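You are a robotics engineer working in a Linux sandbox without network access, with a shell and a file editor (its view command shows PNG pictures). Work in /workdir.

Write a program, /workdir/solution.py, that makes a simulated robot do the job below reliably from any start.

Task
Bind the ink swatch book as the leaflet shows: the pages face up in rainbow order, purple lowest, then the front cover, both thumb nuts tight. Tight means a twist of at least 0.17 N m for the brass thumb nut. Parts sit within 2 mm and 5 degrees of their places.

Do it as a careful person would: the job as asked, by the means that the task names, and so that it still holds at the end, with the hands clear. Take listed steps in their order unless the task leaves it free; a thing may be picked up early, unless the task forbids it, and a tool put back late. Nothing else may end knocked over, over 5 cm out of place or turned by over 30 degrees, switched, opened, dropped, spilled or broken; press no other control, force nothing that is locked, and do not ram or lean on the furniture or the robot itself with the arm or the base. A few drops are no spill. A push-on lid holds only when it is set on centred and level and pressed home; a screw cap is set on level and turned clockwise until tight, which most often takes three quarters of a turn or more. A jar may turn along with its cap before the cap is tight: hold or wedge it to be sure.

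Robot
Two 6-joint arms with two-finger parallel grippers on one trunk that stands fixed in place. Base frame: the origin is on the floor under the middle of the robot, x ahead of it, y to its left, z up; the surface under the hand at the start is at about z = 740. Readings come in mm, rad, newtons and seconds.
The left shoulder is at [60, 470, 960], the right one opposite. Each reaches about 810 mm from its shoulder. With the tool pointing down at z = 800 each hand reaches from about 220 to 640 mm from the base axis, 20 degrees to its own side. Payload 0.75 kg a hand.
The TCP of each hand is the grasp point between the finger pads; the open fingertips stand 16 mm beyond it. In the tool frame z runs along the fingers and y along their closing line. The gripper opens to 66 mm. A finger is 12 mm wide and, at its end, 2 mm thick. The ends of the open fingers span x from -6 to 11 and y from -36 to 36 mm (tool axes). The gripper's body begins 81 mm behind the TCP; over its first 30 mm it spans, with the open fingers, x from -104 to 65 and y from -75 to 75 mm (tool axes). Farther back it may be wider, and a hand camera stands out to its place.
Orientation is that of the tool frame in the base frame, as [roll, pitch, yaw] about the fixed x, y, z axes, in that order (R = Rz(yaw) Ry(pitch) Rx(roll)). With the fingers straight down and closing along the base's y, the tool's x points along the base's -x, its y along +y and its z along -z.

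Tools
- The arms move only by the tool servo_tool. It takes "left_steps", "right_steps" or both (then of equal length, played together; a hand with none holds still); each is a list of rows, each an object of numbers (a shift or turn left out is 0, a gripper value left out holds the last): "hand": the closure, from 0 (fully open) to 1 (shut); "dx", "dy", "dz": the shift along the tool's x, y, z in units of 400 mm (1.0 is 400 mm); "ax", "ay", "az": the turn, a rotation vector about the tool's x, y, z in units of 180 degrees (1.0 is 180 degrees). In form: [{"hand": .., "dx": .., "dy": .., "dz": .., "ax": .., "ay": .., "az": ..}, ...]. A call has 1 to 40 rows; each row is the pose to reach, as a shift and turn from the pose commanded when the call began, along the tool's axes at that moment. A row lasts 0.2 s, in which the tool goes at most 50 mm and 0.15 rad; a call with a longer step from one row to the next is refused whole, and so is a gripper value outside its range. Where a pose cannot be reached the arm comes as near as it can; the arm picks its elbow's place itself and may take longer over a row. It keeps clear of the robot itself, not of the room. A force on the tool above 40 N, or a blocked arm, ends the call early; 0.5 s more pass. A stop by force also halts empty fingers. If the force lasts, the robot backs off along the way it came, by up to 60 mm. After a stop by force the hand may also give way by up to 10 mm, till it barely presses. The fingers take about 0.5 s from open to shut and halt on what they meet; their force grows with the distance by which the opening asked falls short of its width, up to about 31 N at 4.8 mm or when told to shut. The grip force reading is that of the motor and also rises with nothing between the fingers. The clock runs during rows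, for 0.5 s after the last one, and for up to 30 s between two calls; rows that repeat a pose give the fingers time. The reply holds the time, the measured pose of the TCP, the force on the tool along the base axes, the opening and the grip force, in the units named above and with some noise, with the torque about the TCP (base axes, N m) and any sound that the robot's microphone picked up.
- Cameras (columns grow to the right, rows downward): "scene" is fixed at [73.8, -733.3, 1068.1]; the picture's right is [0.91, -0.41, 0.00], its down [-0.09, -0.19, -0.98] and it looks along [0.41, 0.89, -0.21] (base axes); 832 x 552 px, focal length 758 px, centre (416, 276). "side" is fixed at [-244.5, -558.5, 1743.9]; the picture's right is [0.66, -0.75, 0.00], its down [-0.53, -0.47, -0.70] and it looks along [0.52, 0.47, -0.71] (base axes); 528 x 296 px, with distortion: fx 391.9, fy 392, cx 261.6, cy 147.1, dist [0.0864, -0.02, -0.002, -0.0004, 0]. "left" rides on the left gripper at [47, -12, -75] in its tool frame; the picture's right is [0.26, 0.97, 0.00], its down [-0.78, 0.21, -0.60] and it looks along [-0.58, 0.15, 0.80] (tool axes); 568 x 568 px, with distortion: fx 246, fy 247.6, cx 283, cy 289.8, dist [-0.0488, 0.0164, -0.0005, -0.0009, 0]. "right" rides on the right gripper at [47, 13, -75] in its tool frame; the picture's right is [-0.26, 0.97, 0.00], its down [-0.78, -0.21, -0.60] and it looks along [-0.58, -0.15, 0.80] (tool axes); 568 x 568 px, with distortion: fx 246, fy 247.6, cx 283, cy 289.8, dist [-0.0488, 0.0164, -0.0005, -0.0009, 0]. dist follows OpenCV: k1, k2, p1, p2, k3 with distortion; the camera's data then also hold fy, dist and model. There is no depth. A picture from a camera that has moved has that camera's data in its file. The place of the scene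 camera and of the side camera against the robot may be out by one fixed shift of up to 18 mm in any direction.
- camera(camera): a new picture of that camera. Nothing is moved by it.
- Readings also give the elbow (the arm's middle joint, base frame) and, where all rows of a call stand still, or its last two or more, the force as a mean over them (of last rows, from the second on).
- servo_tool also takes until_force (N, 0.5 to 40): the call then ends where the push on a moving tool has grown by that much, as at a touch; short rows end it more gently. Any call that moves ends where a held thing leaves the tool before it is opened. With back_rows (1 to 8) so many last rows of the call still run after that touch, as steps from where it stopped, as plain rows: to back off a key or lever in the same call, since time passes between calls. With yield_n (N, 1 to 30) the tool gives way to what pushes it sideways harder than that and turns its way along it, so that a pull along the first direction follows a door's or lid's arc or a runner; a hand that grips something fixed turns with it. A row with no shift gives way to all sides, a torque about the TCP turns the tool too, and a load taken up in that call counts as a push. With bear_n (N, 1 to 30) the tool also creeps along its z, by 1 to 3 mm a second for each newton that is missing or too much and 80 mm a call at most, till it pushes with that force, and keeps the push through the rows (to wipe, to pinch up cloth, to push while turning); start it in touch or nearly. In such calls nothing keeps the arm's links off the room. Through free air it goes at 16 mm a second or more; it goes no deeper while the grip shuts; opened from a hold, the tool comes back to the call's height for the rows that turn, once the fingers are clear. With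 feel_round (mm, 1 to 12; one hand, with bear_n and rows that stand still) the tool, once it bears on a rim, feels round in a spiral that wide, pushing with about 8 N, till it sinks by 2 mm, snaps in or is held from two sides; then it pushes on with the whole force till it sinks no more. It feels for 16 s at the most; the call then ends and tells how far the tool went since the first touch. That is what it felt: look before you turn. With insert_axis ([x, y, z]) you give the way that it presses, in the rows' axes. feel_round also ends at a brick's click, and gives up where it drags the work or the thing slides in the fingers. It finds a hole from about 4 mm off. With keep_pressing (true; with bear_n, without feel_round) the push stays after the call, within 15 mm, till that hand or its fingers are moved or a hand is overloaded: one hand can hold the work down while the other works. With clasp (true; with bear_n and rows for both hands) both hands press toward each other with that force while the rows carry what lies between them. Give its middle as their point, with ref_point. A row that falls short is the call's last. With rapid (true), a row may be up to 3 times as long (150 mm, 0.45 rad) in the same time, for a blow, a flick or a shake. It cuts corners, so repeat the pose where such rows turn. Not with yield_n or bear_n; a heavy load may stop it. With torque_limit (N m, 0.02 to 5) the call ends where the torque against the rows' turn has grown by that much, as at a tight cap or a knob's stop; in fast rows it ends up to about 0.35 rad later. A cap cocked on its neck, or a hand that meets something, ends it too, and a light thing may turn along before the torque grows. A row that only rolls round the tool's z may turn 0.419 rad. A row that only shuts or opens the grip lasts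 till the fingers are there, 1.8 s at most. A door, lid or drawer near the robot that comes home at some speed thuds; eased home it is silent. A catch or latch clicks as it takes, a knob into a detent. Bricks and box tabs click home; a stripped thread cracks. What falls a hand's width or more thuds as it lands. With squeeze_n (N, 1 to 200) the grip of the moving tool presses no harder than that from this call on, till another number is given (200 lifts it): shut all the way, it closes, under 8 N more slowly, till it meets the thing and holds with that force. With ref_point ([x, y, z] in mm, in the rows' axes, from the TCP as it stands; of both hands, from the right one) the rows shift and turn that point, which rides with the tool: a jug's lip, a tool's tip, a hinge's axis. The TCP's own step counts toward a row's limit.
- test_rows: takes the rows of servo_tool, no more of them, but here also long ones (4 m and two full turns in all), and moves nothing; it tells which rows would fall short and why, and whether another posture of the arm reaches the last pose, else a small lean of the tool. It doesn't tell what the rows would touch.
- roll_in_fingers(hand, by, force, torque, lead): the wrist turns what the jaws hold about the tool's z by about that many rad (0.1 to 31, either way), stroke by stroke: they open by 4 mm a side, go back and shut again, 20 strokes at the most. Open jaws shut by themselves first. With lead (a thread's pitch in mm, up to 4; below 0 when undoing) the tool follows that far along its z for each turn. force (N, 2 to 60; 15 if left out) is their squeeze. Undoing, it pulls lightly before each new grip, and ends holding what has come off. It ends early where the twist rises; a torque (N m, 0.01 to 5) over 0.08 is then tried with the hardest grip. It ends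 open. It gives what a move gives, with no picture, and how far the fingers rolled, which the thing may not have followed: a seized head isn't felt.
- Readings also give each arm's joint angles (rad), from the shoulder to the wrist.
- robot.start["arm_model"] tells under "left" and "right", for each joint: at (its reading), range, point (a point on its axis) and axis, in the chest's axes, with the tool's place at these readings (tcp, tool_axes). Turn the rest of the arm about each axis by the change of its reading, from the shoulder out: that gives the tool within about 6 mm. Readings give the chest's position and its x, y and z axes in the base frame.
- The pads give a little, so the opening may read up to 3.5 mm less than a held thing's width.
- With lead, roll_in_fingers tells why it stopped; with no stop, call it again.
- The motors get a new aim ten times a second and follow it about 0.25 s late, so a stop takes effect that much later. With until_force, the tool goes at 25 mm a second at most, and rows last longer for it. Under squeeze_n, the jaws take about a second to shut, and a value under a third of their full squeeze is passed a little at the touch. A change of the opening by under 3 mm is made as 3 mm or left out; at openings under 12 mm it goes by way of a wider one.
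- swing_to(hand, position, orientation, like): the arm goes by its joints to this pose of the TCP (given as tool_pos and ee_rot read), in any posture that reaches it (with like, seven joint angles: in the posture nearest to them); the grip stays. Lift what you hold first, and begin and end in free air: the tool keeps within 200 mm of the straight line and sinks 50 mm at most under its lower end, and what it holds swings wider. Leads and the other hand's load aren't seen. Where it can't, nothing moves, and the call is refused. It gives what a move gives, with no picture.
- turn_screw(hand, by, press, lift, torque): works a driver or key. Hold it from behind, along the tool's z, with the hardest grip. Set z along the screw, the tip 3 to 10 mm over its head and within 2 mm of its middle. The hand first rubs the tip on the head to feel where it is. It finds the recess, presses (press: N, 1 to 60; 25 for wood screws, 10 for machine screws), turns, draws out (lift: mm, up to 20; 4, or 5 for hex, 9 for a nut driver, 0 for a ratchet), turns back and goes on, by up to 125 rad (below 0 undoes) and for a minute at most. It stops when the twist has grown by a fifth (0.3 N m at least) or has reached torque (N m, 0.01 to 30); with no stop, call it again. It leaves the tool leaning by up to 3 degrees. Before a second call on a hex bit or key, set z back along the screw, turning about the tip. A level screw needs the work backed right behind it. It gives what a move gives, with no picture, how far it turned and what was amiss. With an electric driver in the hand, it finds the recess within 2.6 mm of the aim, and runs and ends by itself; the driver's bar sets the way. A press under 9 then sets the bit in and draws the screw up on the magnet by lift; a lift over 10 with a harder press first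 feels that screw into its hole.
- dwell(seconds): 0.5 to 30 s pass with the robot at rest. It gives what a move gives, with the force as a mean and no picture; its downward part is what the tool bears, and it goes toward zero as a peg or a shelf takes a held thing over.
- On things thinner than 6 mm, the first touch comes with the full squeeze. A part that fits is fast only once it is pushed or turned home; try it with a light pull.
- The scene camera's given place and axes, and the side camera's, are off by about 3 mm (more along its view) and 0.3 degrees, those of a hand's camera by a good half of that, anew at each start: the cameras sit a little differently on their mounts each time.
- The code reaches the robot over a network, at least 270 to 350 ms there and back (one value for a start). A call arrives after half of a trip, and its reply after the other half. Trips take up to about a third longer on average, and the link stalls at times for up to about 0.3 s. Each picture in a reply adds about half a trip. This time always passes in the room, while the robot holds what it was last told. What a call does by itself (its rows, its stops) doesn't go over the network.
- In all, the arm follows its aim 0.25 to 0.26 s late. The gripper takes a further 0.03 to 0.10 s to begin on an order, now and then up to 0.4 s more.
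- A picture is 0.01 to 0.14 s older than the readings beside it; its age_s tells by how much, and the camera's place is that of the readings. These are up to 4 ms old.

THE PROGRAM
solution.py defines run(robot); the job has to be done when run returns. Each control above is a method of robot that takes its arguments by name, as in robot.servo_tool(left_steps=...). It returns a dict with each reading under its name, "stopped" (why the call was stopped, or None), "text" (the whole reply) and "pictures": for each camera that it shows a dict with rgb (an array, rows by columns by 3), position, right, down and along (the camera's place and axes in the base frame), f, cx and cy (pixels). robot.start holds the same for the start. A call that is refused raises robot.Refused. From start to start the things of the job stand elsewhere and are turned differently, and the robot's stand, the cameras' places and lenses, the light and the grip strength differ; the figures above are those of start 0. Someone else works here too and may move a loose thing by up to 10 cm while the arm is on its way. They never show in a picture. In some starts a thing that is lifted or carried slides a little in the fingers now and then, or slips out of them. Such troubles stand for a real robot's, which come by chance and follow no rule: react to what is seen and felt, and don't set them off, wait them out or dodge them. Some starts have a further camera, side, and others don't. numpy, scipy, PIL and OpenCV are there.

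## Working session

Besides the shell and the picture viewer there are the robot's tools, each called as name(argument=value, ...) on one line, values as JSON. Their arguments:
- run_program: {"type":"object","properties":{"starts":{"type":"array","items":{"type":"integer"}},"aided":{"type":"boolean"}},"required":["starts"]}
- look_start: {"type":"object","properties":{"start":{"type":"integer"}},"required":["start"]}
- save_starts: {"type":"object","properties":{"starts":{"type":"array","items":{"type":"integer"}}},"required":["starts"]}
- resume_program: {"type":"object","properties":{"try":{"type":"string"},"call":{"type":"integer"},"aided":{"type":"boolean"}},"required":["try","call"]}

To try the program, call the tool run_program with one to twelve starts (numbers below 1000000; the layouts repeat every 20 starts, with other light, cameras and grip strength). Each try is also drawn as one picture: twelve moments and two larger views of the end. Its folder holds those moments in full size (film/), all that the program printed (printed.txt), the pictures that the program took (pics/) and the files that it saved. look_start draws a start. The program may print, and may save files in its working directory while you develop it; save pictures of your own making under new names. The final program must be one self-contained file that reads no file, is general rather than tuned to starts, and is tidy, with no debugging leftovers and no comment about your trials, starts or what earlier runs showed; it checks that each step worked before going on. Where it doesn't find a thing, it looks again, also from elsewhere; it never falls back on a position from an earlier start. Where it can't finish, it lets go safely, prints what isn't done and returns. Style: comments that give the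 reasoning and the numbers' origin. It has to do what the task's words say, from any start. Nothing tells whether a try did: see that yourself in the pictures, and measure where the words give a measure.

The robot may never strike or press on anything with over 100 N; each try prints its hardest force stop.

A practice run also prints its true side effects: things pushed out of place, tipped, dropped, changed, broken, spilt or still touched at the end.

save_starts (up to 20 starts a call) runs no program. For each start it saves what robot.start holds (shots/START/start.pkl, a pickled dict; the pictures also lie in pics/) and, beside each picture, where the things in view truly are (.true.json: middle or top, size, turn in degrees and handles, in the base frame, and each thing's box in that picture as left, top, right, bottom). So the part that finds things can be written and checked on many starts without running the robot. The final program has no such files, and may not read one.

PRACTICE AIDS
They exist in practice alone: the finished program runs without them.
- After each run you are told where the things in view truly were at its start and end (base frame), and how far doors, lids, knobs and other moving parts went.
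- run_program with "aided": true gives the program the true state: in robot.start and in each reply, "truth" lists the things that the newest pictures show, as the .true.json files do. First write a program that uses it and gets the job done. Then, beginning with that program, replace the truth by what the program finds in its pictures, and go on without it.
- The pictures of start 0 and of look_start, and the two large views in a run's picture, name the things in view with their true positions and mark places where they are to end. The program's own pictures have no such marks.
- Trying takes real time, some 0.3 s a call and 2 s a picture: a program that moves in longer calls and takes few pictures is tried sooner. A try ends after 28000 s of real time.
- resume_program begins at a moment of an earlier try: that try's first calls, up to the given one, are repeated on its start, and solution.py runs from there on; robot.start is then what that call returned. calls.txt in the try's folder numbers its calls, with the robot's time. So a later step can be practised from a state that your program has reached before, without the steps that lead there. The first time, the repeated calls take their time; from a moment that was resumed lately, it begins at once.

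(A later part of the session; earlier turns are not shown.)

```bash
cd /workdir && sed -n 1,310p dev/c_job.py
```

```text
# ------------------------------------------------------------------------------------- the grips
DOWN = pose(R=np.diag([1., -1., -1.]))
NUT_SEAT = np.array([2.8, 0., TIP[2] - KNURL_H / 2])  # the place of a nut's waist: amid the pads
NUT_OPENING = 44.
FINGER_ENDS = TIP + lattice([0], (OPENING / 2, -OPENING / 2), [0])
NUT_HULL = np.vstack([ring(-UP * h, r, ANY)[:, :3] for h, r in ((0, NUT_R), (KNURL_H, NUT_R), (NUT_H, BOSS_R))])
LEANS = np.arange(-32, 43, 2) * DEG  # at either end the gripper's body is 25 mm over the finger ends


def page_grip(side, along, lean, slant):
    """The tool's pose in a page's frame, pinching its long edges; the rest is narrower than the page.

    The grip's place along the page, its lean about the closing line and a slight slant across the
    page all bring the wrist nearer to the shoulder. The finger ends reach 1.5 mm under the page.
    """
    R = rot((0, slant, 0)) @ rot(UP * side * np.pi / 2) @ DOWN[:3, :3] @ rot((0, -lean, 0))
    depth = THICK + 1.5 + 16 * abs(slant) - TIP_HALF * np.sin(abs(lean))
    return pose((0, along, -depth), R) @ pose(-TIP)


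# At a slant of 9 degrees the lower finger comes down to the board.
CHOICES = lattice((1, -1), range(-52, 53, 4), range(-12, 37, 3), (0, -5, 5, -9, 9)) * (1, 1, DEG, DEG)
GRIPS = np.array([page_grip(*choice) for choice in CHOICES])
AWKWARD = ((CHOICES[:, 1:] / (45, 28 * DEG, 7 * DEG)) ** 2).sum(1)
OUTLINE = box(-32, HALF_X, -HALF_Y, HALF_Y, ANY, 6)[:, :3]  # of a page with its tab
# A page may be laid on a rest askew and off its middle, as long as the rest bears its centre.
ON_REST = [(flat(rot(UP * turn) @ (0, shift, 0), turn), 0.8 + abs(turn) + abs(shift) / 40)
           for turn, shift in lattice(np.array([0, -20, 20]) * DEG, (0, -12, 12))]


def page_grips(page):
    """The grips for a page as it lies. If one long edge is up, the fingers still close level."""
    roll = np.arctan2(page[2, 0], page[2, 2])
    return inv(page) @ raised(page @ pose(R=rot((0, roll, 0))), -HALF_X * abs(page[2, 0])) @ GRIPS


def pinch(waist, heading, lean):
    """The tool's pose round a nut, leaning about the level line on which the fingers close."""
    return flat(waist, heading) @ DOWN @ pose(R=rot((0, -lean, 0))) @ pose(-NUT_SEAT)


def nut_grip(arm, top, turn=0., lean=0.):
    """The pinch of an upright nut, leaning by at least lean, or as far as a well bent arm needs."""
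    waist = top + NUT_WAIST
    T = pinch(waist, arm.heading(waist) - turn, lean)
    return arm.leaned(T, waist, T[:3, 1], spare=11.)


def lean_of(T):
    return np.pi - tilt_of(T)


def footprint(T, width, opening, margin=5.5):
    """Points under and round the fingers' ends on their way from an opening to a width, for any tool poses."""
    side = np.linspace(width / 2 + 2, opening / 2 + 1 + margin, 4)
    return apply_all(T, lattice(np.linspace(-1, 1, 4) * (TIP_HALF + margin), np.r_[side, -side], [0]) + TIP)


def hull(opening):
    """Points all through the widening space that the fingers sweep, and 8 mm under the gripper's body."""
    x, y, back = lattice((-1, 0, 1), np.linspace(-1, 1, 7), (14, 22, 32, 44, 58, 72)).T
    fingers = np.c_[x * (TIP_HALF + 0.45 * back), y * (opening / 2 + 2 + 0.45 * back), -back] + TIP
    return np.r_[fingers, lattice(np.linspace(-104, 65, 11), range(-75, 76, 15), [-73])]


# --------------------------------------------------------------------------------------- the job
CLEAR = 100.  # TCP over the board while travelling: posts 49, fingers and nut 22, the arm's sag 16
SQUEEZE, HARDEST = 12., 200.  # the first holds a page firmly; a harder pinch levers it out of level
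TWIST = 0.33  # the 0.17 N m asked, 0.04 of friction in the reading, and four times its noise
SEARCH = [(0, 0), (-40, 130), (-40, -130), (-90, 0), (50, 0), (0, 250), (0, -250), (50, 130), (50, -130),
          (-130, 190), (-130, -190), (-160, 60), (-160, -60)]
ASIDE = [(0, 0), (0, 0), (-1.3, 0), (1.3, 0), (0, 1.3), (0, -1.3)]  # the aim at a post, miss by miss


class Job:
    def __init__(self, robot):
        self.arms = [Arm(robot, side) for side in ('left', 'right')]
        self.map = Map(self.arms)
        self.rests = {}        # by name, the mark where each page was found: its rest
        self.stack = []        # names of the pages on the posts
        self.nuts = []         # the poses of loose nuts
        self.fastened = []     # the holes with a tight nut on them
        self.lost = {}         # by name, the spot under the hand when a part slipped out
        self.snags = []        # where the finger ends were in grips that have just failed
        self.misses = 0        # how often the part in turn has missed the posts
        self.out = set(self.arms)  # arms that are not parked
        self.briefed = set()   # arms that have seen the book from close by
        self.load = None       # (arm, name, its pose in the tool, where it came from)
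        for arm in self.arms:
            self.enter(arm, arm.first)

    # What is known
    def middle(self):
        if 'book' in self.map.index:
            return self.book()[:3, 3]
        places = ([self.map.marks[i][:3] for i in self.rests.values()]
                  or [arm.first.given[:3, 3] for arm in self.arms])
        return np.r_[(np.min(places, 0) + np.max(places, 0))[:2] / 2, self.map.board + BOOK_TOP]

    def book(self, height=0.):
        x, y, _, yaw = self.map.marks[self.map.index['book']]
        return flat((x, y, self.map.board + BOOK_TOP + height), yaw)

    def top(self):
        """Name and pose of the stack's top page, if there is one."""
        return self.stack and (self.stack[-1], self.book(THICK * len(self.stack)))

    def pages(self):
        return {name: self.map.place(name) for name in ORDER if name in self.map.index}

    def ground(self, points, lifted):
        """How high the board, or what lies on it, comes at these points, once a part is lifted."""
        boxes = [(self.book(THICK * len(self.stack)), 31, 70)]
        boxes += [(pose(self.post(hole)), 8, 8) for hole in HOLES]
        boxes += [(raised(self.map.mark(i), -THICK), 14, 45) for i in self.rests.values()]
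        boxes += [(pose(apply(nut, NUT_WAIST) + 8 * UP), NUT_R, NUT_R) for nut in self.nuts]
        for name, T in self.pages().items():
            if name != lifted:
                boxes += [(T, HALF_X, HALF_Y)] + [(T @ pose((-28, y, 0)), 4, 9) for y in [TAB[name]] if y]
        relief = np.full((800, 800), self.map.board)  # in millimetre cells round the book
        origin = self.book()[:2, 3] - 400.5
        for T, x, y in sorted(boxes, key=lambda box: box[0][2, 3]):
            outline = apply(T, lattice((-x - 1, x + 1), (-y - 1, y + 1), [0]))[[0, 1, 3, 2], :2]
            cv2.fillConvexPoly(relief, np.int32(outline - origin), T[2, 3])
        cell = np.clip(np.int32(points[..., :2] - origin), 0, 799)
        return relief[cell[..., 1], cell[..., 0]]

    def hindrance(self, T, opening, lifted):
        """Rates tool poses: bad where a grip has failed, infinite where more than the finger ends would touch."""
        P = apply_all(T, hull(opening))
        snagged = norm(apply_all(T, FINGER_ENDS[:1]) - np.reshape(self.snags, (-1, 3))) < 12
        return np.where((P[..., 2] < self.ground(P, lifted)).any(-1), np.inf, 4 * snagged.sum(-1))

    def nearest_arm(self, point):
        return min(self.arms, key=lambda arm: norm(arm.shoulder() - point))

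    # Looking
    def enter(self, arm, pic, expected=None, book=False):
        """Puts the parts at rest in a picture on the map, and returns their names."""
        camera = arm.camera()
        for hole in self.fastened:
            pic.mask_nut(inv(camera) @ pose(self.seat(hole)))
        fits = find_pages(pic, camera, self.map.board)
        fits.pop(self.load and self.load[1], None)
        if expected and expected[0] not in fits:
            fits[expected[0]] = track_page(pic, inv(camera) @ expected[1], expected[0])
        if book and self.stack:
            top = fits.get(self.stack[-1])
            fits['book'] = top and track_posts(pic, top, THICK * len(self.stack))
        elif book:
            fits['book'] = ('book' in self.map.index and track_book(pic, inv(camera) @ self.book())
                            or find_book(pic, camera, self.map.board, self.middle()[:2]))
        fits = {name: fit for name, fit in fits.items() if fit}
        if book == 'anew' and 'book' in fits:
            for name in fits:
                self.map.forget(name)
        self.map.add(arm, fits)
        for name in fits:
            if name == 'book' or name in self.stack:
                self.map.fix_height(name, BOOK_TOP + THICK * ['book', *self.stack].index(name))
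                continue
            rest = self.map.mark(self.rests.setdefault(name, self.map.index[name]))
            if norm(gap(rest, self.map.place(name)) * (1, 1, 1, 100, 100, 100)) < 25:
                self.rests[name] = self.map.index[name]  # the latest look is the best
                self.map.fix_height(name, PAGE_TOP)
        return set(fits)

    def view(self, arm, point, distance=120., turn=0.):
        T = flat(point, arm.heading(point) - turn) @ DOWN @ pose((0, 0, -distance))
        self.travel(arm, arm.leaned(T, point, spare=5.))
        return arm.picture()

    def search(self, what, spots, found):
        """Looks at the given spots and then all over the board, until found(arm, picture)."""
        for turn in (0., 0.9):
            for k in range(-len(spots), len(SEARCH)):
                spot = spots[k] if k < 0 else self.middle() + (*SEARCH[k], 0)
                arm = self.nearest_arm(spot)
                if found(arm, self.view(arm, spot, turn=turn * arm.sense)):
                    return
        raise Trouble(f'{what} is nowhere to be seen')

    def brief(self, arm):
        """Two close looks at the book from different sides."""
        good = 0
        for turn in (0., 0.8, -0.8, 0.4):
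            pic = self.view(arm, self.book()[:3, 3], 85., turn * arm.sense)
            good += 'book' in self.enter(arm, pic, self.top(), book=True)
            if good == 2:
                self.briefed.add(arm)
                return
        self.seek_book()
        raise Trouble('the book is not where it was')

    def rehearse(self, arm, grip):
        """Looks at the book from the very posture of threading, where the arm's remaining errors cancel."""
        if arm not in self.briefed:
            self.brief(arm)
        page = self.book(POST_H + 25)
        self.travel(arm, arm.leaned(page @ grip, page[:3, 3]))
        if 'book' not in self.enter(arm, arm.picture(), self.top(), book=True):
            self.brief(arm)

    def seek_book(self):
        self.search('the book', [], lambda arm, pic: 'book' in self.enter(arm, pic, book=True))

    # Moving
    def travel(self, arm, T):
        """Goes to a pose by way of the clear height, once the other arm is out of the way."""
        for other in self.out - {arm}:
            self.park(other)
        self.out.add(arm)
        level = self.map.board + CLEAR

        def above(T):
            T = raised(T, max(level - T[2, 3], 0))
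            return arm.joints(arm.leaned(T, T[:3, 3]))
        arm.move(arm.ascent(level - 25) + [above(arm.tool()), above(T)] + [arm.joints(T)] * 2)

    def park(self, arm):
        """In front of its own shoulder, well over anything on the table."""
        spot = arm.shoulder() * (1, 0.85, 1) + (280, 0, 0)
        high = raised(arm.tool(), max(self.map.board + 170 - arm.tool()[2, 3], 0))
        arm.move(arm.ascent(self.map.board + 75) + [arm.joints(arm.leaned(high, high[:3, 3])),
                                                  arm.joints(flat(spot, arm.heading(spot)) @ DOWN)])
        self.out.discard(arm)

    def come_down(self, arm, T, opening, lifted, tolerance, press=0.):
        """Approaches a pose next to the work, then sinks the last 5 mm, or as far as there is room."""
        floor = self.ground(footprint(T, arm.width, opening, 3.), lifted).max() - press
        T = raised(T, max(floor - lowest_tip(T, max(arm.width, opening)), 0))
        arm.approach(raised(T, 5), tolerance)
        arm.lower(arm.tool()[2, 3] - T[2, 3])

    # Handling any part
    def grasp(self, arm, name, part, T, width, squeeze):
        """Shuts the fingers at T on a part lying at the pose part, and lifts it."""
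        self.snags += list(apply(T, FINGER_ENDS))
        self.come_down(arm, T, width, name, 1., press=1.)  # on the board, the ends have to be right down
        arm.shut(squeeze)
        self.map.forget(name)
        if not 0.7 * width < arm.width < width + 3.5:
            raise Trouble(f'the grip on the {name} part reads {arm.width} mm')
        self.load = (arm, name, inv(T) @ part, part)
        arm.move(arm.ascent(T[2, 3] + 45))
        self.check_load()
        self.snags = []

    def check_load(self):
        """Measures how the part sits in the fingers now; returns its pose in the base frame."""
        arm, name, held, source = self.load
        pic = arm.picture()
        if arm.width < 15:
            raise Trouble(f'the {name} part has slipped out')
        fit = track_held(pic, arm.mount(), held, name)
        if not fit:
            raise Trouble(f'the {name} part cannot be made out in the fingers')
        held = arm.mount() @ fit.T
        self.load = (arm, name, held, source)
        if name == 'nut':
            pic.mask_nut(fit.T)
        self.enter(arm, pic, name == 'nut' and self.top())
        return arm.tool() @ held

    def carrying(self, part):
        """The tool pose that puts the held part at this pose, tipped a little if reach needs it."""
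        arm, _, held, _ = self.load
        return arm.leaned(part @ inv(held), part[:3, 3])

    def slide_on(self, height, holes, place):
        """Lowers the held part until the post tips are 4 mm up its holes.

        place() is the pose over the post tips; it is asked anew because each look refines the map.
        A hole catches its post from about 2 mm off. A miss levers the part in the fingers, and a
        second one would lever it out, so the part then has to be gripped anew.
        """
        arm, aim = self.load[0], pose((*ASIDE[self.misses % len(ASIDE)], height))
        self.travel(arm, self.carrying(raised(place(), height + 35)))
        arm.approach(self.carrying(raised(aim @ place(), 13)))
        self.check_load()
        arm.approach(self.carrying(raised(aim @ place(), 2.5)), 0.55, apply(self.load[2], holes))
        tips = place()[2, 3]
        arm.lower(apply(arm.tool() @ self.load[2], holes)[:, 2].max() - tips + 7)
        if apply(self.check_load(), holes)[:, 2].max() > tips - 3.5:
            self.misses += 1
            raise Trouble(f'the {self.load[1]} part has missed the posts')
        self.misses = 0

    def put_down(self, part):
        """Lays the held part at a pose, or lets it go just above where it would not get there level."""
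        arm = self.load[0]
        T = self.carrying(raised(part, 1))
        self.travel(arm, raised(T, 45))
        arm.approach(raised(T, 20))
        self.come_down(arm, T, OPENING, None, 2.)
        self.release()

    def release(self, opening=OPENING):
        arm, self.load = self.load[0], None
        arm.open(opening)

    def recover(self):
        """After a failed step: a part still in the fingers goes back where it came from."""
        if self.load:
            arm, name, held, source = self.load
            arm.rest(2.)  # empty fingers have shut by then
            if arm.width < 15:
                self.lost[name] = [(arm.tool() @ held)[:3, 3] * (1, 1, 0) + self.map.board * UP]
```

```bash
cd /workdir && sed -n 310,610p dev/c_job.py
```

```text
                self.lost[name] = [(arm.tool() @ held)[:3, 3] * (1, 1, 0) + self.map.board * UP]
            else:
                try:
                    self.put_down(source)
                except Trouble as trouble:
                    print('Could not lay the part back:', trouble)
        self.load = None
        self.briefed.clear()
        for arm in self.out:
            arm.open()

    def persist(self, step, *args):
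        """Repeats a step, which starts from whatever it sees, until it reports its goal reached."""
        for _ in range(12):
            try:
                if step(*args):
                    return
            except Trouble as trouble:
                print('Trying again:', trouble)
                self.recover()
        raise Trouble('it failed again and again')

    # The pages
    def grip_costs(self, name, page, grips=GRIPS):
        """By arm and grip, how awkward it is to take a page from a pose or lay it there."""
        T = page @ grips
        under = apply(page, CHOICES[:, [1]] * (0, 1, 0) - THICK * UP)[:, 2] - HALF_X * abs(page[2, 0])
        blocked = self.ground(footprint(T, 2 * HALF_X, OPENING), name).max(1) - under
        # Where the finger ends cannot pass under the page, they have to stand square on the ground.
        cost = 3 * np.maximum(blocked - 1.5, 0) + (blocked > -4) * 10 * (CHOICES[:, 2] ** 2 + abs(CHOICES[:, 3]))
        cost += np.where(blocked > THICK, np.inf, self.hindrance(T, OPENING, name))
        if TAB[name] is not None:
            cost[np.abs(CHOICES[:, 1] - TAB[name]) < 20] = np.inf
        return np.array([cost + arm.effort(T) for arm in self.arms])

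    def plan(self, name, page):
        """Arm, grip and, unless the page can go straight to the posts, a rest to lay it on first.

        That is the case if the posts are too far for a handy grip, or if the page has fallen askew or
        onto something. None if the page offers no grip.
        """
        grips = page_grips(page)
        take = AWKWARD + self.grip_costs(name, page, grips)
        thread = 2 * np.array([arm.effort(self.book(POST_H + THICK) @ GRIPS) for arm in self.arms])
        beneath = self.ground(apply(page, OUTLINE), name).max() - self.map.board
        askew = tilt_of(page) > 4 * DEG or beneath > PAGE_TOP - 1
        cost, stop = np.where(askew, np.inf, take + thread), None
        for (offset, toll), rest in product(ON_REST, map(self.map.mark, self.rests.values())):
            there = rest @ offset
            free = self.ground(apply(there, OUTLINE), name).max() < there[2, 3] - 1.5
            if free and take.min() / 2 + toll < cost.min():  # a mere hand-over needs less care: half
                via = ((take + self.grip_costs(name, there, grips)) / 2 + toll
                       + (AWKWARD + self.grip_costs(name, there) + thread).min())
                if via.min() < cost.min():
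                    cost, stop = via, there
        a, g = np.unravel_index(cost.argmin(), cost.shape)
        return (self.arms[a], grips[g], stop) if cost[a, g] < np.inf else None

    def shove(self, name, page):
        """Pushes a wedged page half its length on, with the shut fingers against one of its ends."""
        options = []
        for x, y, heading, lean in lattice((0, -12, 12), (HALF_Y, -HALF_Y), range(0, 360, 30), (0, 15, 30)):
            push = -HALF_Y * unit(page[:3, 1] * (y, y, 0))
            T = pinch(apply(page, (x, y, -1)), heading * DEG, lean * DEG)  # the ends 3 mm under the page
            track = np.array([pose(push * part) @ T for part in np.linspace(-0.25, 1, 6)])
            rise = max(self.ground(footprint(track, 0, 0, 2.), name).max() + 1 - lowest_tip(T, 0), 0)
            ahead = self.ground(apply(page, OUTLINE) + push, name).mean() - self.map.board
            cost = rise + ahead / 3 + abs(x) / 12 + lean / 30 + self.hindrance(track, 0, name).max()
            options += [(cost + arm.effort(track).max(), arm, raised(track[0], rise), push)
                        for arm in self.arms if rise < 5]
        cost, arm, T, push = min(options, key=lambda option: option[0], default=[np.inf] * 4)
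        if cost == np.inf:
            raise Trouble(f'the {name} page is out of reach')
        self.map.forget(name)
        self.travel(arm, raised(T, 60))
        arm.shut(SQUEEZE)
        try:
            arm.approach(raised(T, 20))
            self.come_down(arm, T, 0., name, 1.5)
            arm.glide(1.25 * push)
        finally:  # the fingers must not open down there
            arm.move(arm.ascent(T[2, 3] + 60))
        arm.open()

    def bind(self, name):
        """Brings a page one stage nearer to the stack; True once it is seen lying there."""
        seat = (name, self.book(THICK * (len(self.stack) + 1)))
        if name not in self.map.index:
            spots = self.lost.pop(name, []) + [T[:3, 3] for n, T in self.map.latest.items() if n == name]
            self.search(f'the {name} page', spots, lambda arm, pic: name in self.enter(arm, pic))
        page = self.map.place(name)
        # The holes have 0.6 mm of play; a page that is 2.5 mm off is not on the posts.
        if norm(apply(page, HOLES) - apply(seat[1], HOLES)).max() < 2.5:
            self.stack.append(name)
            self.map.fix_height(name, BOOK_TOP + THICK * len(self.stack))
            return True
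        plan = self.plan(name, page)
        if not plan:  # a look from afar or past a finger may have misled
            self.map.forget(name)
            arm = self.nearest_arm(page[:3, 3])
            if name in self.enter(arm, self.view(arm, page[:3, 3], 85.), (name, page)):
                if not self.plan(name, self.map.place(name)):
                    self.shove(name, self.map.place(name))
            return False
        arm, grip, stop = plan
        if stop is None:
            self.rehearse(arm, grip)
            page = self.map.place(name)
        self.travel(arm, arm.leaned(raised(page @ grip, 45), page[:3, 3]))
        arm.approach(arm.leaned(raised(page @ grip, 22), page[:3, 3]))
        if name not in self.enter(arm, arm.picture(), (name, page)):
            self.map.forget(name)
            return False
        page, planned = self.map.place(name), page
        if norm(apply(page, HOLES) - apply(planned, HOLES)).max() > 12:
            return False
        self.grasp(arm, name, page, arm.leaned(page @ grip, page[:3, 3]), 2 * HALF_X, SQUEEZE)
        if stop is not None:
            self.put_down(stop)
            seat = (name, stop)
        else:
            self.slide_on(THICK, HOLES - UP * THICK, lambda: self.book(POST_H))
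            # The finger ends would land on the stack before the page does: it drops the last bit.
            room = min(lowest_tip(arm.tool(), arm.width), (arm.tool() @ self.load[2])[2, 3] - THICK)
            arm.lower(room - (seat[1][2, 3] - THICK) - 1.2)
            self.release()
        arm.move(arm.ascent(arm.tool()[2, 3] + 45))
        self.enter(arm, arm.picture(), seat)
        return False

    # The nuts
    def post(self, hole, height=POST_H):
        return apply(self.book(height), hole)

    def seat(self, hole):
        """Where a nut's top is when it is screwed home; it starts 6.5 mm higher."""
        return self.post(hole, THICK * len(ORDER) + NUT_H)

    def nut_on(self, arm, pic, hole):
        """Where the top of the nut on this post is seen, or None."""
        fit = track_nut(pic, inv(arm.camera()) @ pose(self.seat(hole) + 3.5 * UP), 3., 4.)
        return fit and (arm.camera() @ fit.T)[:3, 3]

    def spot_nuts(self, arm, pic):
        """Notes the loose nuts. Yellow tabs and shaded wood may look like a fallen nut, but not clearly."""
        self.enter(arm, pic)
        self.nuts = []
        for fit in find_nuts(pic, arm.camera(), self.book()[:3, 3]):
            nut = arm.camera() @ fit.T
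            waist = apply(nut, [NUT_WAIST])
            if waist[0, 2] > self.ground(waist, None)[0] and (fit.share > 0.92 or not fallen(nut)):
                self.nuts.append(nut)
        return self.nuts

    def take_nut(self, arm, nut, grip):
        """Picks up a nut, once a close look has shown that it lies as expected."""
        waist = apply(nut, NUT_WAIST)
        self.travel(arm, arm.leaned(raised(grip, 50), waist))
        arm.open(NUT_OPENING)
        arm.approach(arm.leaned(raised(grip, 24), waist))
        pic = arm.picture()
        self.enter(arm, pic)
        fit = nut_at(pic, arm.camera(), waist, 6.)
        if not fit or (arm.camera() @ fit.T)[:3, 2] @ nut[:3, 2] < np.cos(22 * DEG):
            self.lost['nut'] = [waist]
            raise Trouble('the nut no longer lies as it did')
        shift = pose(apply(arm.camera() @ fit.T, NUT_WAIST) - waist)
        self.grasp(arm, 'nut', shift @ nut, shift @ grip, 2 * NUT_R, HARDEST)

    def pinch_costs(self, arm, T, opening):
        blocked = self.ground(footprint(T, 2 * NUT_R, opening), None).max(-1) - apply_all(T, TIP[None])[..., 0, 2]
        return arm.effort(T) + np.maximum(blocked, 0) + self.hindrance(T, opening, None)

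    def right_nut(self, nut):
        """Turns a fallen nut toward upright: takes it leaning one way, and lays it down leaning the other.

        From upside down that takes two goes, by way of its rim.
        """
        ways = lattice(np.arange(0, 360, 6) * DEG, LEANS)
        T = np.array([pinch(apply(nut, NUT_WAIST), *way) for way in ways])
        x, y, z = (nut[:3, 2] @ T[:, :3, :3]).T  # the nut's axis in the tool
        upright = np.abs(np.arctan2(-x, -z) - LEANS.mean())  # how far from a middling lean it would stand up
        cost = 10 * np.maximum(upright - np.ptp(LEANS) / 2, 0) + upright + 10 * np.abs(y)
        cost = np.array([cost + self.pinch_costs(arm, T, NUT_OPENING) for arm in self.arms])
        if cost.min() == np.inf:
            raise Trouble('the fallen nut is out of reach')
        a, g = np.unravel_index(cost.argmin(), cost.shape)
        self.take_nut(self.arms[a], nut, T[g])
        arm, _, held, _ = self.load
        lean = np.clip(np.arctan2(-held[0, 2], -held[2, 2]), LEANS[0], LEANS[-1])
        spots = apply(self.book(NUT_R - BOOK_TOP), lattice((-100, -80), range(-60, 61, 30), [0]))
        T = np.array([pinch(spot, arm.heading(spot) + turn * DEG, lean) for spot in spots for turn in range(0, 360, 15)
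                      if self.ground(ring(spot, 25., ANY)[:, :3], None).max() == self.map.board] or [T[g]])
        part = T[self.pinch_costs(arm, T, OPENING).argmin()] @ held
        self.put_down(raised(part, self.map.board - apply(part, NUT_HULL)[:, 2].min()))
        self.lost['nut'] = [part[:3, 3]]

    def fetch_nut(self, arm, hole):
        tip = self.post(hole)
        self.search('a loose nut', self.lost.pop('nut', []) + [nut[:3, 3] for nut in self.nuts], self.spot_nuts)
        self.nuts.sort(key=lambda nut: (fallen(nut), norm(nut[:3, 3] - tip)))
        nut = self.nuts.pop(0)
        if fallen(nut):
            return self.right_nut(nut)
        top, lean = nut[:3, 3], lean_of(nut_grip(arm, tip + NUT_H * UP))
        turns = np.array([0, 1, -1, 2, -2, 3, -3]) * 0.45
        T = np.array([nut_grip(arm, top, turn, lean) for turn in turns])
        k = (self.pinch_costs(arm, T, NUT_OPENING) + np.abs(turns)).argmin()
        self.take_nut(arm, flat(top, arm.heading(top) - turns[k]), T[k])
        self.slide_on(NUT_H, [-UP * NUT_H], lambda: flat(self.post(hole), arm.heading(tip)))
        self.release(NUT_OPENING)

    def stroke(self, arm, top):
        """The tool poses of one clockwise stroke round a post, slow enough to stop in time.

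        Where the tool has to lean to get there, it swings round the post's axis for as far as
        the lean has to grow by 3.5 degrees at most, which the pads give way to.
        """
        lean = lean_of(nut_grip(arm, top))
        half = min(np.arccos(lean / (lean + 3.5 * DEG)), 52 * DEG)
        return [nut_grip(arm, top, turn) for turn in np.arange(-half, half, 0.05)]

    def tighten(self, arm, path):
        """Turns on in small steps, reading the twist at rest after each; True once it is enough."""
        twists = [0.]
        for q in path:
            arm.move([q] * 3)
            twists.append(arm.moment[2])
            if np.mean(twists[-2:]) > TWIST:
                return True
        return False

    def screw(self, arm, hole):
        """Turns the nut down, 1 mm a turn, in strokes; True once it has taken the full twist."""
        axis = first = self.seat(hole) + 2 * UP  # the fingers keep 6 mm clear of the cover
        arm.open(NUT_OPENING)
        home, turned = False, 0.
        while turned < 10 * 2 * np.pi:  # 6.5 turns are due
            poses = self.stroke(arm, axis)
            path = np.array([arm.joints(T) for T in poses])
            arm.approach(poses[0], 1., onward=path[6] - path[0])
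            turned += 0.05 * len(path)
            top = self.nut_on(arm, arm.picture(), hole)
            if top is None:
                raise Trouble('the nut is not to be seen on its post')
            # Each stroke drags the loose board by about 0.1 mm: aim up to 1 mm against that drift.
            drift = (top - first) * (1, 1, 0)
            axis = first + drift * (1 - min(1.3, 1 / norm(drift)))
            if norm((apply(arm.tool(), NUT_SEAT) - top)[:2]) > 2:
                continue
            arm.shut(HARDEST if home else SQUEEZE)
            if abs(arm.width - 2 * NUT_R) > 3.5:
                raise Trouble('the fingers have missed the nut')
            path = path[1:] + arm.aim - path[0]
            tight = home and self.tighten(arm, path)
            stopped = home or arm.play(path, torque_limit=0.15)
            arm.open(NUT_OPENING)
            if tight:
                return True
            home = stopped and top[2] < self.seat(hole)[2] + 1.5
        return False

    def fasten(self, hole):
        """Sets a nut on a post unless one is there, and screws it home; True once it is tight."""
        arm = self.nearest_arm(self.post(hole))
        self.travel(arm, raised(nut_grip(arm, self.post(hole)), 60))
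        arm.approach(raised(nut_grip(arm, self.post(hole)), 42))
        pic = arm.picture()
        if self.nut_on(arm, pic, hole) is None:
            # The board is loose and creeps while a nut is turned: older looks no longer count.
            if 'book' not in self.enter(arm, pic, self.top(), book='anew'):
                self.brief(arm)
            self.fetch_nut(arm, hole)
            return False
        tight = self.screw(arm, hole)
        arm.move(arm.ascent(self.seat(hole)[2] + 40))
        top = self.nut_on(arm, arm.picture(), hole)
        if tight and top is not None and top[2] < self.seat(hole)[2] + 1.5:
            self.fastened.append(hole)
            return True
        return False


def run(robot):
    job = Job(robot)
    left = [f'the {name} page' for name in ORDER[:-1]] + ['the cover', 'one nut', 'the other nut']
    try:
        job.seek_book()
        for step, what in [(job.bind, name) for name in ORDER] + [(job.fasten, hole) for hole in HOLES]:
            job.persist(step, what)
            print('Done:', left.pop(0))
    except (Trouble, robot.Refused) as trouble:
        print(f'Giving up on {left[0]}: {trouble}. Not done:', ', '.join(left))
        job.recover()
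    for arm in job.arms:
        job.park(arm)
```

```bash
cd /workdir && cat dev/z_debug.py; cat dev/x5.py; cat tmp/tight.py
```

```text
# ---- development logging (not part of the final program)
import pickle, time, traceback, sys
np.set_printoptions(precision=2, suppress=True, linewidth=200)
LOG = []; _f = open('dbg.txt', 'w'); _t = [0.]; _job = []
def dbg(*a): print(f'[{_t[0]:6.1f}]', *a, file=_f, flush=True)
def six(T): return f'{T[:3,3]} yaw {np.degrees(yaw_of(T)):.1f} tilt {np.degrees(rotvec(T @ pose(R=rot(-UP*yaw_of(T)))))[:2]}'
class Spy:
    def __init__(s, robot): s.r = robot; s.start = robot.start; s.Refused = robot.Refused; s.n = 0
    def __getattr__(s, name):
        def call(**k):
            s.n += 1
            try: r = getattr(s.r, name)(**k)
            except Exception as e: dbg('REFUSED', name, e); raise
            _t[0] = r.get('time_s', _t[0]); LOG.append((s.n, name, k, {a: b for a, b in r.items() if a != 'pictures'}))
            extra = [l for l in r['text'].split('\n') if l and not l.startswith(('left', 'right', 'chest', 'time_s', 'picture'))]
            if name == 'camera': dbg(f'   #{s.n} picture', k['camera'])
            elif r.get('stopped') or extra: dbg(f'   #{s.n}', name, extra)
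            return r
        return call
def wrap(cls, name, before=None, after=None):
    f = getattr(cls, name)
    def g(self, *a, **k):
        if before: before(self, *a, **k)
        r = f(self, *a, **k)
        if after: after(self, r, *a, **k)
        return r
    setattr(cls, name, g)
def F(arm): r = LOG[-1][3]; return f"#{LOG[-1][0]} F {r.get(arm.side+'_ft_force')} M {r.get(arm.side+'_moment')} w {arm.width} g {r.get(arm.side+'_grip_force')}"
_n = [0]
wrap(Arm, 'approach', lambda s, *a, **k: _n.__setitem__(0, len(LOG)),
     lambda s, r, T, *a, **k: dbg('  approach', s.side, T[:3,3], 'x', len(LOG)-_n[0], 'miss', gap(s.tool(), T)*[1,1,1,57,57,57], 'lag', s.lag*1e3, F(s)))
wrap(Arm, 'lower', lambda s, *a, **k: setattr(s, '_T', s.tool()), lambda s, r, d, **k: dbg(f'  lower {d:.1f} went', gap(s.tool(), s._T)*[1,1,1,57,57,57], F(s)))
wrap(Arm, 'shut', lambda s, *a, **k: setattr(s, '_T', s.tool()), lambda s, r, *a: dbg('  shut went', gap(s.tool(), s._T)*[1,1,1,57,57,57], F(s)))
wrap(Arm, 'open', lambda s, *a, **k: setattr(s, '_T', s.tool()), lambda s, r, *a: dbg('  open went', gap(s.tool(), s._T)*[1,1,1,57,57,57], F(s)))
wrap(Arm, 'play', None, lambda s, r, *a, **k: ('torque_limit' in k or sys._getframe(3).f_code.co_name == 'tighten') and dbg('  stroke', r and r[:20], s.tool()[:3,3], 'q-aim', (s.q-s.aim)*1e3, F(s)))
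def _added(s, r, arm, fits):
    dbg('    saw', ' '.join(f"{n}({f.share:.2f},{gap(s.latest[n], s.mark(s.index[n]))[:3].round(1)})" for n, f in fits.items()), '| marks', len(s.marks))
wrap(Map, 'add', None, _added)
wrap(Job, 'check_load', lambda s: setattr(s, '_H', s.load[2]), lambda s, r: dbg('  held', six(r), 'slip', gap(inv(s._H) @ s.load[2], np.eye(4))*[1,1,1,57,57,57]))
wrap(Job, 'bind', lambda s, n: dbg('BIND', n, n in s.map.index and six(s.map.place(n)), 'book', six(s.book())))
wrap(Job, 'fasten', lambda s, h: dbg('FASTEN', h, s.post(h)))
wrap(Job, 'nut_on', None, lambda s, r, arm, pic, hole: dbg('  nut_on', r is not None and (r - s.seat(hole), 'in tool', apply(inv(arm.tool()), r + NUT_WAIST) - NUT_SEAT)))
wrap(Job, 'spot_nuts', None, lambda s, r, *a: dbg('  nuts', [six(T) for T in r]))
wrap(Job, 'recover', lambda s: dbg('RECOVER', traceback.format_exc().strip().split('\n')[-1]))
wrap(Job, 'shove', lambda s, n, p: dbg('SHOVE', n, six(p)))
wrap(Arm, 'glide', lambda s, v: (setattr(s, '_T', s.tool()), dbg('  glide', v)), lambda s, r, v: dbg('  glide went', gap(s.tool(), s._T)*[1,1,1,57,57,57], F(s)))
wrap(Job, 'rehearse', lambda s, *a: dbg('  rehearse'))
wrap(Job, 'plan', None, lambda s, r, *a: dbg('  no plan', six(a[1])) if r is None else dbg('  plan', r[0].side, CHOICES[np.abs(page_grips(a[1])-r[1]).sum((1,2)).argmin()]*[1,1,57.3,57.3], 'relay', r[2] is not None and six(r[2])))
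wrap(Job, '__init__', None, lambda s, r, *a: _job.append(s))
from types import SimpleNamespace as NS
def checkpoint(j):
    ix = j.arms.index
    st = dict(arms=[{k: v for k, v in a.__dict__.items() if k not in ('robot', 'first')} for a in j.arms],
              map={**{k: v for k, v in j.map.__dict__.items() if k != 'arms'},
                   'sightings': [(ix(a), q, {n: (i, NS(T=f.T, cov=f.cov)) for n, (i, f) in e.items()}) for a, q, e in j.map.sightings]},
              job={k: ({ix(a) for a in v} if k in ('out', 'briefed') else v) for k, v in j.__dict__.items() if k not in ('arms', 'map', 'load')})
    n = LOG[-1][0] if LOG else 0
    pickle.dump(st, open(f'state{n}.pkl', 'wb')); dbg('CHECKPOINT', n)
def restore(robot, run, n):
    st = pickle.load(open(f'/workdir/runs/{run}/state{n}.pkl', 'rb')); j = Job.__new__(Job); j.arms = []; robot.n = n
    for d in st['arms']:
        a = Arm.__new__(Arm); a.__dict__.update(d, robot=robot); j.arms.append(a)
    j.map = Map.__new__(Map); j.map.__dict__.update(st['map'], arms=j.arms)
    j.map.sightings = [(j.arms[a], q, e) for a, q, e in j.map.sightings]
    j.__dict__.update({k: ({j.arms[a] for a in v} if k in ('out', 'briefed') else v) for k, v in st['job'].items()}, load=None)
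    j.__dict__.setdefault('snags', []); j.__dict__.setdefault('misses', 0); _job.append(j); return j
wrap(Job, 'bind', lambda s, n: n in s.map.index and checkpoint(s))
wrap(Job, 'fasten', lambda s, h: checkpoint(s))
_run = run
def run(robot):
    t0 = time.time()
    try: _run(Spy(robot))
    except Exception: dbg(traceback.format_exc()); raise
    finally:
        j = _job[0]
        for a in j.arms: dbg(a.side, np.degrees(a.error[:6]), a.error[6:9], np.degrees(a.error[9:]))
        dbg('rests', {n: j.map.marks[i][:3].round(1).tolist() for n, i in j.rests.items()})
        dbg('real', time.time()-t0, 'calls', len(LOG))
        pickle.dump(LOG, open('log.pkl', 'wb'))
        for a in j.arms: a.robot = None; a.first = None
def advance(j, robot, run, n0, n1):
    for n, name, k, r in pickle.load(open(f'/workdir/runs/{run}/log.pkl', 'rb')):
        if n0 < n <= n1:
            for a in j.arms:
                rows = k.get(a.side + '_steps')
                if a.side + '_tool_pos' in r: a.take(r)
                if rows:
                    w = rows[-1]; j.out.add(a)
                    a.aim = a.q.copy() if r['stopped'] else a.solve(a.chain(a.aim)[0] @ twist(np.r_[np.array([w['dx'], w['dy'], w['dz']]) * 400, np.array([w['ax'], w['ay'], w['az']]) * np.pi]), a.q)
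    robot.n = n1
def truth(robot, tag):
    for t in robot.camera(camera='scene').get('truth', []):
        if tag in t.get('name', '') and 'shirt' not in t['name'] and 'posts' not in t['name']: dbg('TRUTH', {k: v for k, v in t.items() if k not in ('box', 'size')})
# experiment: every part is dropped once on its way; no screwing
import random
_travel = Job.travel; _done = set(); _drop = [None]
_get = Spy.__getattr__
def _get2(s, name):
    f = _get(s, name)
    def call(**k):
        if name == 'servo_tool' and _drop[0] is not None:
            rows = k.get('left_steps') or k.get('right_steps')
            for r in rows[_drop[0]:]: r['hand'] = 0.
            _drop[0] = None
        return f(**k)
    return call
Spy.__getattr__ = _get2
def travel(self, arm, T):
    if self.load and (self.load[1], len(self.fastened)) not in _done:
        _done.add((self.load[1], len(self.fastened)))
        _move = arm.move
        def move(path):
            del arm.move
            rows = [q for a, b in zip([arm.aim, *path], path) for q in arm.rows_to(a, b)]
            k = random.randint(min(6, len(rows) - 4), len(rows) - 4)
            dbg('DROP', self.load[1], k, len(rows)); _drop[0] = k
            arm.play(rows[:k + 3]); arm.play([arm.aim], 0.)
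            raise Trouble('dropped on purpose')
        arm.move = move
    _travel(self, arm, T)
Job.travel = travel
_recover = Job.recover
def recover(self):
    n = self.load and self.load[1]; _recover(self)
    if n: truth(self.arms[0].robot, n)
Job.recover = recover
def screw(self, arm, hole):
    self.fastened.append(hole); raise StopIteration
Job.screw = screw
def _run(robot):
    random.seed(int(sum(robot.start['left_tool_pos']) * 10) + 1)
    job = Job(robot); job.seek_book()
    for step, what in [(job.bind, name) for name in ORDER] + [(job.fasten, hole) for hole in HOLES]:
        troubles = 0
        for k in range(12):
            try:
                if step(what): print('Done', what); break
            except StopIteration: print('Done', what); break
            except Trouble as t:
                print('  trouble', t); job.recover(); troubles += 1 + 2 * ('nowhere' in str(t))
                if troubles > 3: print('FAILED', what); return
        else: print('FAILED', what); return
import sys,pickle,numpy as np,glob
np.set_printoptions(precision=2,suppress=True,linewidth=220)
for run in sys.argv[1:]:
    L=pickle.load(open(f'runs/{run}/log.pkl','rb')); print('==',run); seq=None
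    for n,name,k,r in L:
        if name!='servo_tool': continue
        side=[x for x in k if x.endswith('_steps')][0][:-6]; rows=k[side+'_steps']
        if k.get('squeeze_n',0)>15: seq=[]; n0=n; continue
        if seq is not None:
            if 'hand' in rows[0]: print(n0,' '.join(seq)); seq=None
            else: seq.append(f"{r[side+'_moment'][2]:.2f}")
        if 'torque_limit' in k and r['stopped']: print('   stop',n,r['stopped'][:18])
```

```bash
cd /workdir && mkdir -p tmp/dev_ctx7 && cp dev/*.py tmp/dev_ctx7/ && cat tmp/off.py && cat tmp/replay.py && ls runs | tail -40 && df -h /workdir | tail -1
```

```text
"""offline helpers: load pictures and state of a run"""
import sys, json, pickle, glob, cv2, numpy as np
sys.path.insert(0, '/workdir/tmp')
exec(open('/workdir/dev/a_vision.py').read() + open('/workdir/dev/b_arm.py').read() + open('/workdir/dev/c_job.py').read())
from pics import files
np.set_printoptions(precision=2, suppress=True, linewidth=200)
def shot(f):
    d = json.load(open(f[:-4] + '.json')); d['rgb'] = cv2.imread(f)[..., ::-1]; return d
def arm_of(run, n, side=0):
    st = pickle.load(open(f'/workdir/runs/{run}/state{n}.pkl', 'rb')); a = Arm.__new__(Arm); a.__dict__.update(st['arms'][side]); return a, st
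def at(run, call, arm):
    L = {n: r for n, _, _, r in pickle.load(open(f'/workdir/runs/{run}/log.pkl', 'rb'))}
    arm.take(L[call - 1]); pic = Picture(shot(files(run)[call])); pic.mask_fingers(arm.mount(), arm.width); return pic
def draw(pic, items, scale=2):
    im = cv2.resize(np.uint8(pic.img[..., ::-1] * (0.6 + 0.4 * pic.free[..., None])), None, fx=scale, fy=scale, interpolation=cv2.INTER_CUBIC)
    for T, E, m in items:
        uv = (pic.project(apply(T, E[:, :3])) + .5) * scale - .5
        for i, p in enumerate(uv): cv2.circle(im, tuple(np.int32(np.round(p))), 1, (0, 255, 0) if m is None or m[i] else (0, 0, 255), -1)
    return im
from types import SimpleNamespace as NS
def job_of(run, n):
    st = pickle.load(open(f'/workdir/runs/{run}/state{n}.pkl', 'rb')); j = Job.__new__(Job); j.arms = []
    for d in st['arms']:
        a = Arm.__new__(Arm); a.__dict__.update(d); j.arms.append(a)
    j.map = Map.__new__(Map); j.map.__dict__.update(st['map'], arms=j.arms)
    j.map.sightings = [(j.arms[a], q, e) for a, q, e in j.map.sightings]
    j.__dict__.update({k: ({j.arms[a] for a in v} if k in ('out', 'briefed') else v) for k, v in st['job'].items()}, load=None)
    j.__dict__.setdefault('snags', [])
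    return j
def six(T): return f'{T[:3,3]} yaw {np.degrees(yaw_of(T)):.1f} tilt {np.degrees(rotvec(T @ pose(R=rot(-UP*yaw_of(T)))))[:2]}'
"""Replays a logged run offline with the current vision/map code: only the entries to the map are redone."""
from off import *
import os
def start_of(run):
    n=run.split('start')[1]; s=pickle.load(open(f'/workdir/shots/{n}/start.pkl','rb'))
    for side in ('left','right'):
        s['pictures'][side]['rgb']=cv2.imread(f'/workdir/runs/{run}/pics/000_{side}.png')[...,::-1]
    return s
class Done(Exception): pass
class Robot:
    class Refused(Exception): pass
    def __init__(s,run,last=10**9):
        s.start=start_of(run); s.L=pickle.load(open(f'/workdir/runs/{run}/log.pkl','rb')); s.i=0; s.files=files(run); s.last=last
    def __getattr__(s,name):
        def call(**k):
            if s.i>=min(len(s.L),s.last): raise Done()
            n,nm,kk,r=s.L[s.i]; s.i+=1
            assert nm==name,(n,nm,name)
            r=dict(r)
            if name=='camera': r['pictures']={k['camera']:shot(s.files[n])}
            return r
        return call
011_start1
011_start18
011_start19
011_start2
011_start3
011_start4
011_start5
011_start7
012_start1
013_start7
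014_start20
014_start26
014_start28
014_start29
014_start31
014_start32
014_start36
014_start39
014_start47
015_start0
015_start1
015_start19
015_start3
015_start6
015_start7
016_start6
017_start6
018_start6
019_start101
019_start104
019_start107
019_start109
019_start111
019_start113
019_start118
019_start119
022_start111
023_start113
024_start104
025_start119
/dev/vda        252G  6.2G   75G   8% /
```

```bash
cd /workdir && grep -n -A12 "rehearse" runs/023_start113/dbg.txt | head -120; ls runs/023_start113/pics | head -50
```

```text
46:[ 266.3]   rehearse
47-[ 272.4]    #143 picture left
48-[ 272.4]     saw orange(0.78,[ 1.  -1.4 -1.3]) book(0.77,[-0.1 -0.1  0.1]) | marks 13
49-[ 277.2]    #146 picture left
50-[ 277.2]     saw red(0.95,[ 0.4 -1.9  1.2]) cover(0.91,[-0.3 -0.2  0.8]) book(0.66,[-0.3 -0.1 -0.2]) | marks 13
51-[ 283.5]    #149 picture left
52-[ 283.5]     saw purple(0.96,[-1.3  1.3 -0.3]) cover(0.86,[-4.9  1.2  6.5]) book(0.77,[ 0.4  0.2 -0.2]) | marks 14
53-[ 289.1]   approach left [418.69 -36.9  800.14] x 1 miss [ 0.6  -0.48  0.23 -0.   -0.12 -0.08] lag [ -1.19   4.15  16.78   5.01 -11.44  -4.74] #151 F [0.7, -0.7, 1.4] M [0.06, 0.06, -0.02] w 66.0 g 0.1
54-[ 290.4]    #153 picture left
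55-[ 290.4]     saw purple(0.93,[ 0.1 -0.  -0.2]) | marks 14
56-[ 293.4]   approach left [419.05 -37.03 783.48] x 1 miss [ 0.51  0.5  -0.31  0.1  -0.06 -0.08] lag [ -0.98   3.89  17.07   5.52 -11.74  -4.25] #154 F [1.3, -0.5, 1.3] M [0.07, 0.07, 0.01] w 66.0 g 0.0
57-[ 294.8]   lower 4.7 went [ 0.05  0.38 -4.5   0.   -0.    0.01] #155 F [0.6, -1.0, 0.6] M [0.08, 0.05, 0.0] w 66.0 g 0.0
58-[ 297.0]   shut went [-0.48  1.68 -3.62  0.29  0.04 -0.23] #156 F [-4.2, 4.6, 0.8] M [-0.11, -0.07, 0.03] w 47.4 g 10.9
101_right.json
101_right.png
106_left.json
106_left.png
109_left.json
109_left.png
113_left.json
113_left.png
116_left.json
116_left.png
119_left.json
119_left.png
152_left.json
152_left.png
156_left.json
156_left.png
163_left.json
163_left.png
172_left.json
172_left.png
176_left.json
176_left.png
179_left.json
179_left.png
182_left.json
182_left.png
187_left.json
187_left.png
193_left.json
193_left.png
198_left.json
198_left.png
202_left.json
202_left.png
208_left.json
208_left.png
209_scene.json
209_scene.png
```

```bash
cd /workdir && sed -n 56,90p runs/023_start113/dbg.txt | cut -c1-260; cat tmp/pp.py tmp/pics.py
```

```text
[ 293.4]   approach left [419.05 -37.03 783.48] x 1 miss [ 0.51  0.5  -0.31  0.1  -0.06 -0.08] lag [ -0.98   3.89  17.07   5.52 -11.74  -4.25] #154 F [1.3, -0.5, 1.3] M [0.07, 0.07, 0.01] w 66.0 g 0.0
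[ 294.8]   lower 4.7 went [ 0.05  0.38 -4.5   0.   -0.    0.01] #155 F [0.6, -1.0, 0.6] M [0.08, 0.05, 0.0] w 66.0 g 0.0
[ 297.0]   shut went [-0.48  1.68 -3.62  0.29  0.04 -0.23] #156 F [-4.2, 4.6, 0.8] M [-0.11, -0.07, 0.03] w 47.4 g 10.9
[ 300.3]    #159 picture left
[ 300.3]     saw  | marks 14
[ 300.3]   held [420.53 -42.38 809.81] yaw 0.6 tilt [ 0.96 -0.22] slip [ 0.23 -2.1   3.73 -0.37 -0.1   0.01]
[ 308.2]   approach left [421.87 143.63 827.08] x 1 miss [-1.25  0.37  1.61 -0.22  0.11  0.07] lag [ -0.63   7.03  14.12   2.85 -11.86  -3.03] #161 F [0.4, -1.6, 0.8] M [0.1, 0.05, -0.04] w 47.4 g 10.4
[ 309.5]    #163 picture left
[ 309.5]     saw cover(0.97,[-5.7  1.7  6.9]) | marks 15
[ 309.5]   held [420.54 133.16 818.93] yaw -0.2 tilt [-0.13  0.27] slip [ 0.01  0.05 -0.09  0.07  0.12  0.01]
[ 313.9]   approach left [421.71 143.6  816.75] x 1 miss [-0.22  0.34  0.41 -0.3  -0.3  -0.03] lag [-0.41  8.57 11.45  1.51 -8.77 -1.12] #164 F [-0.9, -0.4, 1.2] M [0.04, 0.07, -0.07] w 47.4 g 10.9
[ 315.7]   lower 10.3 went [-0.25  0.11 -9.92  0.02 -0.01  0.14] #165 F [1.1, -0.9, 1.2] M [0.04, 0.09, -0.03] w 47.4 g 10.9
[ 317.0]    #167 picture left
[ 317.0]     saw  | marks 15
[ 317.0]   held [421.24 133.22 797.56] yaw -0.3 tilt [-0.27 -0.03] slip [-0.02  0.03  0.04  0.01  0.17 -0.05]
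[ 320.2]   lower 21.9 went [  0.5    0.23 -20.74   0.09  -0.14   0.09] #168 F [0.3, 0.2, 2.6] M [0.08, 0.04, -0.03] w 47.4 g 10.9
[ 321.4]   open went [-0.59 -0.42 -1.    0.06  0.16 -0.1 ] #169 F [0.3, 0.6, 1.1] M [0.07, 0.1, -0.02] w 66.0 g 0.1
[ 324.7]    #172 picture left
[ 324.7]     saw purple(0.90,[0.  0.1 0.2]) | marks 16
[ 324.7] CHECKPOINT 172
[ 324.7] BIND purple [422.9  132.66 771.4 ] yaw -0.8 tilt [0. 0.] book [422.18 132.65 767.97] yaw -0.4 tilt [0. 0.]
[ 324.7]    #173 picture scene
[ 324.7] TRUTH {'name': 'purple swatch page', 'centre': [417.0, 135.0, 767.0], 'yaw': -90.0, 'tilt': 0, 'foot_top_z': [766.0, 769.0]}
[ 324.7] left [-0.48 -0.43 -0.05  1.49 -0.04  1.26] [-0.14 -0.53 -1.27] [-0.03 -0.11 -0.01 -0.09  0.1  -0.  ]
[ 324.7] right [ 1.18  0.14 -0.36 -3.26  0.07 -1.74] [0.14 0.53 0.98] [-0.06 -0.06 -0.01  0.01  0.04 -0.01]
[ 324.7] rests {'green': [331.8, -55.9, 766.2], 'purple': [419.3, -46.0, 765.8], 'cover': [513.8, 131.9, 766.2], 'yellow': [335.2, 323.3, 766.0], 'orange': [511.0, -55.3, 766.1], 'red': [423.1, 321.9, 766.1]}
[ 324.7] real 185.79260730743408 calls 100
# usage: pp.py cols S  run:call[:x0,y0,size] ...
import sys,cv2,numpy as np
sys.path.insert(0,'/workdir/tmp')
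from pics import files
cols=int(sys.argv[1]); S=int(sys.argv[2]); ims=[]
for a in sys.argv[3:]:
    p=a.split(':'); im=cv2.imread(files(p[0])[int(p[1])])
    if len(p)>2: x,y,s=map(int,p[2].split(',')); im=im[y:y+s,x:x+s]
    im=cv2.resize(im,(S,S),interpolation=cv2.INTER_CUBIC); cv2.putText(im,p[0][-7:]+' #'+p[1],(5,20),0,.6,(0,255,255),2); ims.append(im)
while len(ims)%cols: ims.append(ims[0]*0)
cv2.imwrite('/workdir/tmp/a.png',np.vstack([np.hstack(ims[i:i+cols]) for i in range(0,len(ims),cols)]))
import sys,glob,re,subprocess
def files(run):
    d=(glob.glob(f'runs/{run}')+glob.glob(f'runs/{run}_*'))[0]
    calls=[int(m.group(1)) for m in re.finditer(r'#(\d+) picture',open(d+'/dbg.txt').read())]
    fs=sorted((f for f in glob.glob(d+'/pics/*.png') if not f.split('/')[-1].startswith('000')),key=lambda f:int(f.split('/')[-1].split('_')[0]))
    return dict(zip(calls,fs[len(fs)-len(calls):]))
if __name__=='__main__':
    # run cols half calls...
    import cv2,numpy as np
    m=files(sys.argv[1]); cols=int(sys.argv[2]); h=int(sys.argv[3]); ims=[]; S=min(568,1500//cols)
    for c in sys.argv[4:]:
        im=cv2.imread(m[int(c)])
        if im.shape[0]==568: im=im[284-h:284+h,284-h:284+h]
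        im=cv2.resize(im,(S,S),interpolation=cv2.INTER_CUBIC); cv2.putText(im,c,(5,20),0,.6,(0,255,255),2); ims.append(im)
    while len(ims)%cols: ims.append(ims[0]*0)
    cv2.imwrite('tmp/a.png',np.vstack([np.hstack(ims[i:i+cols]) for i in range(0,len(ims),cols)]))
```

```bash
cd /workdir && python3 tmp/pp.py 2 700 023_start113:149 023_start113:163
```

```text
(no output)
```

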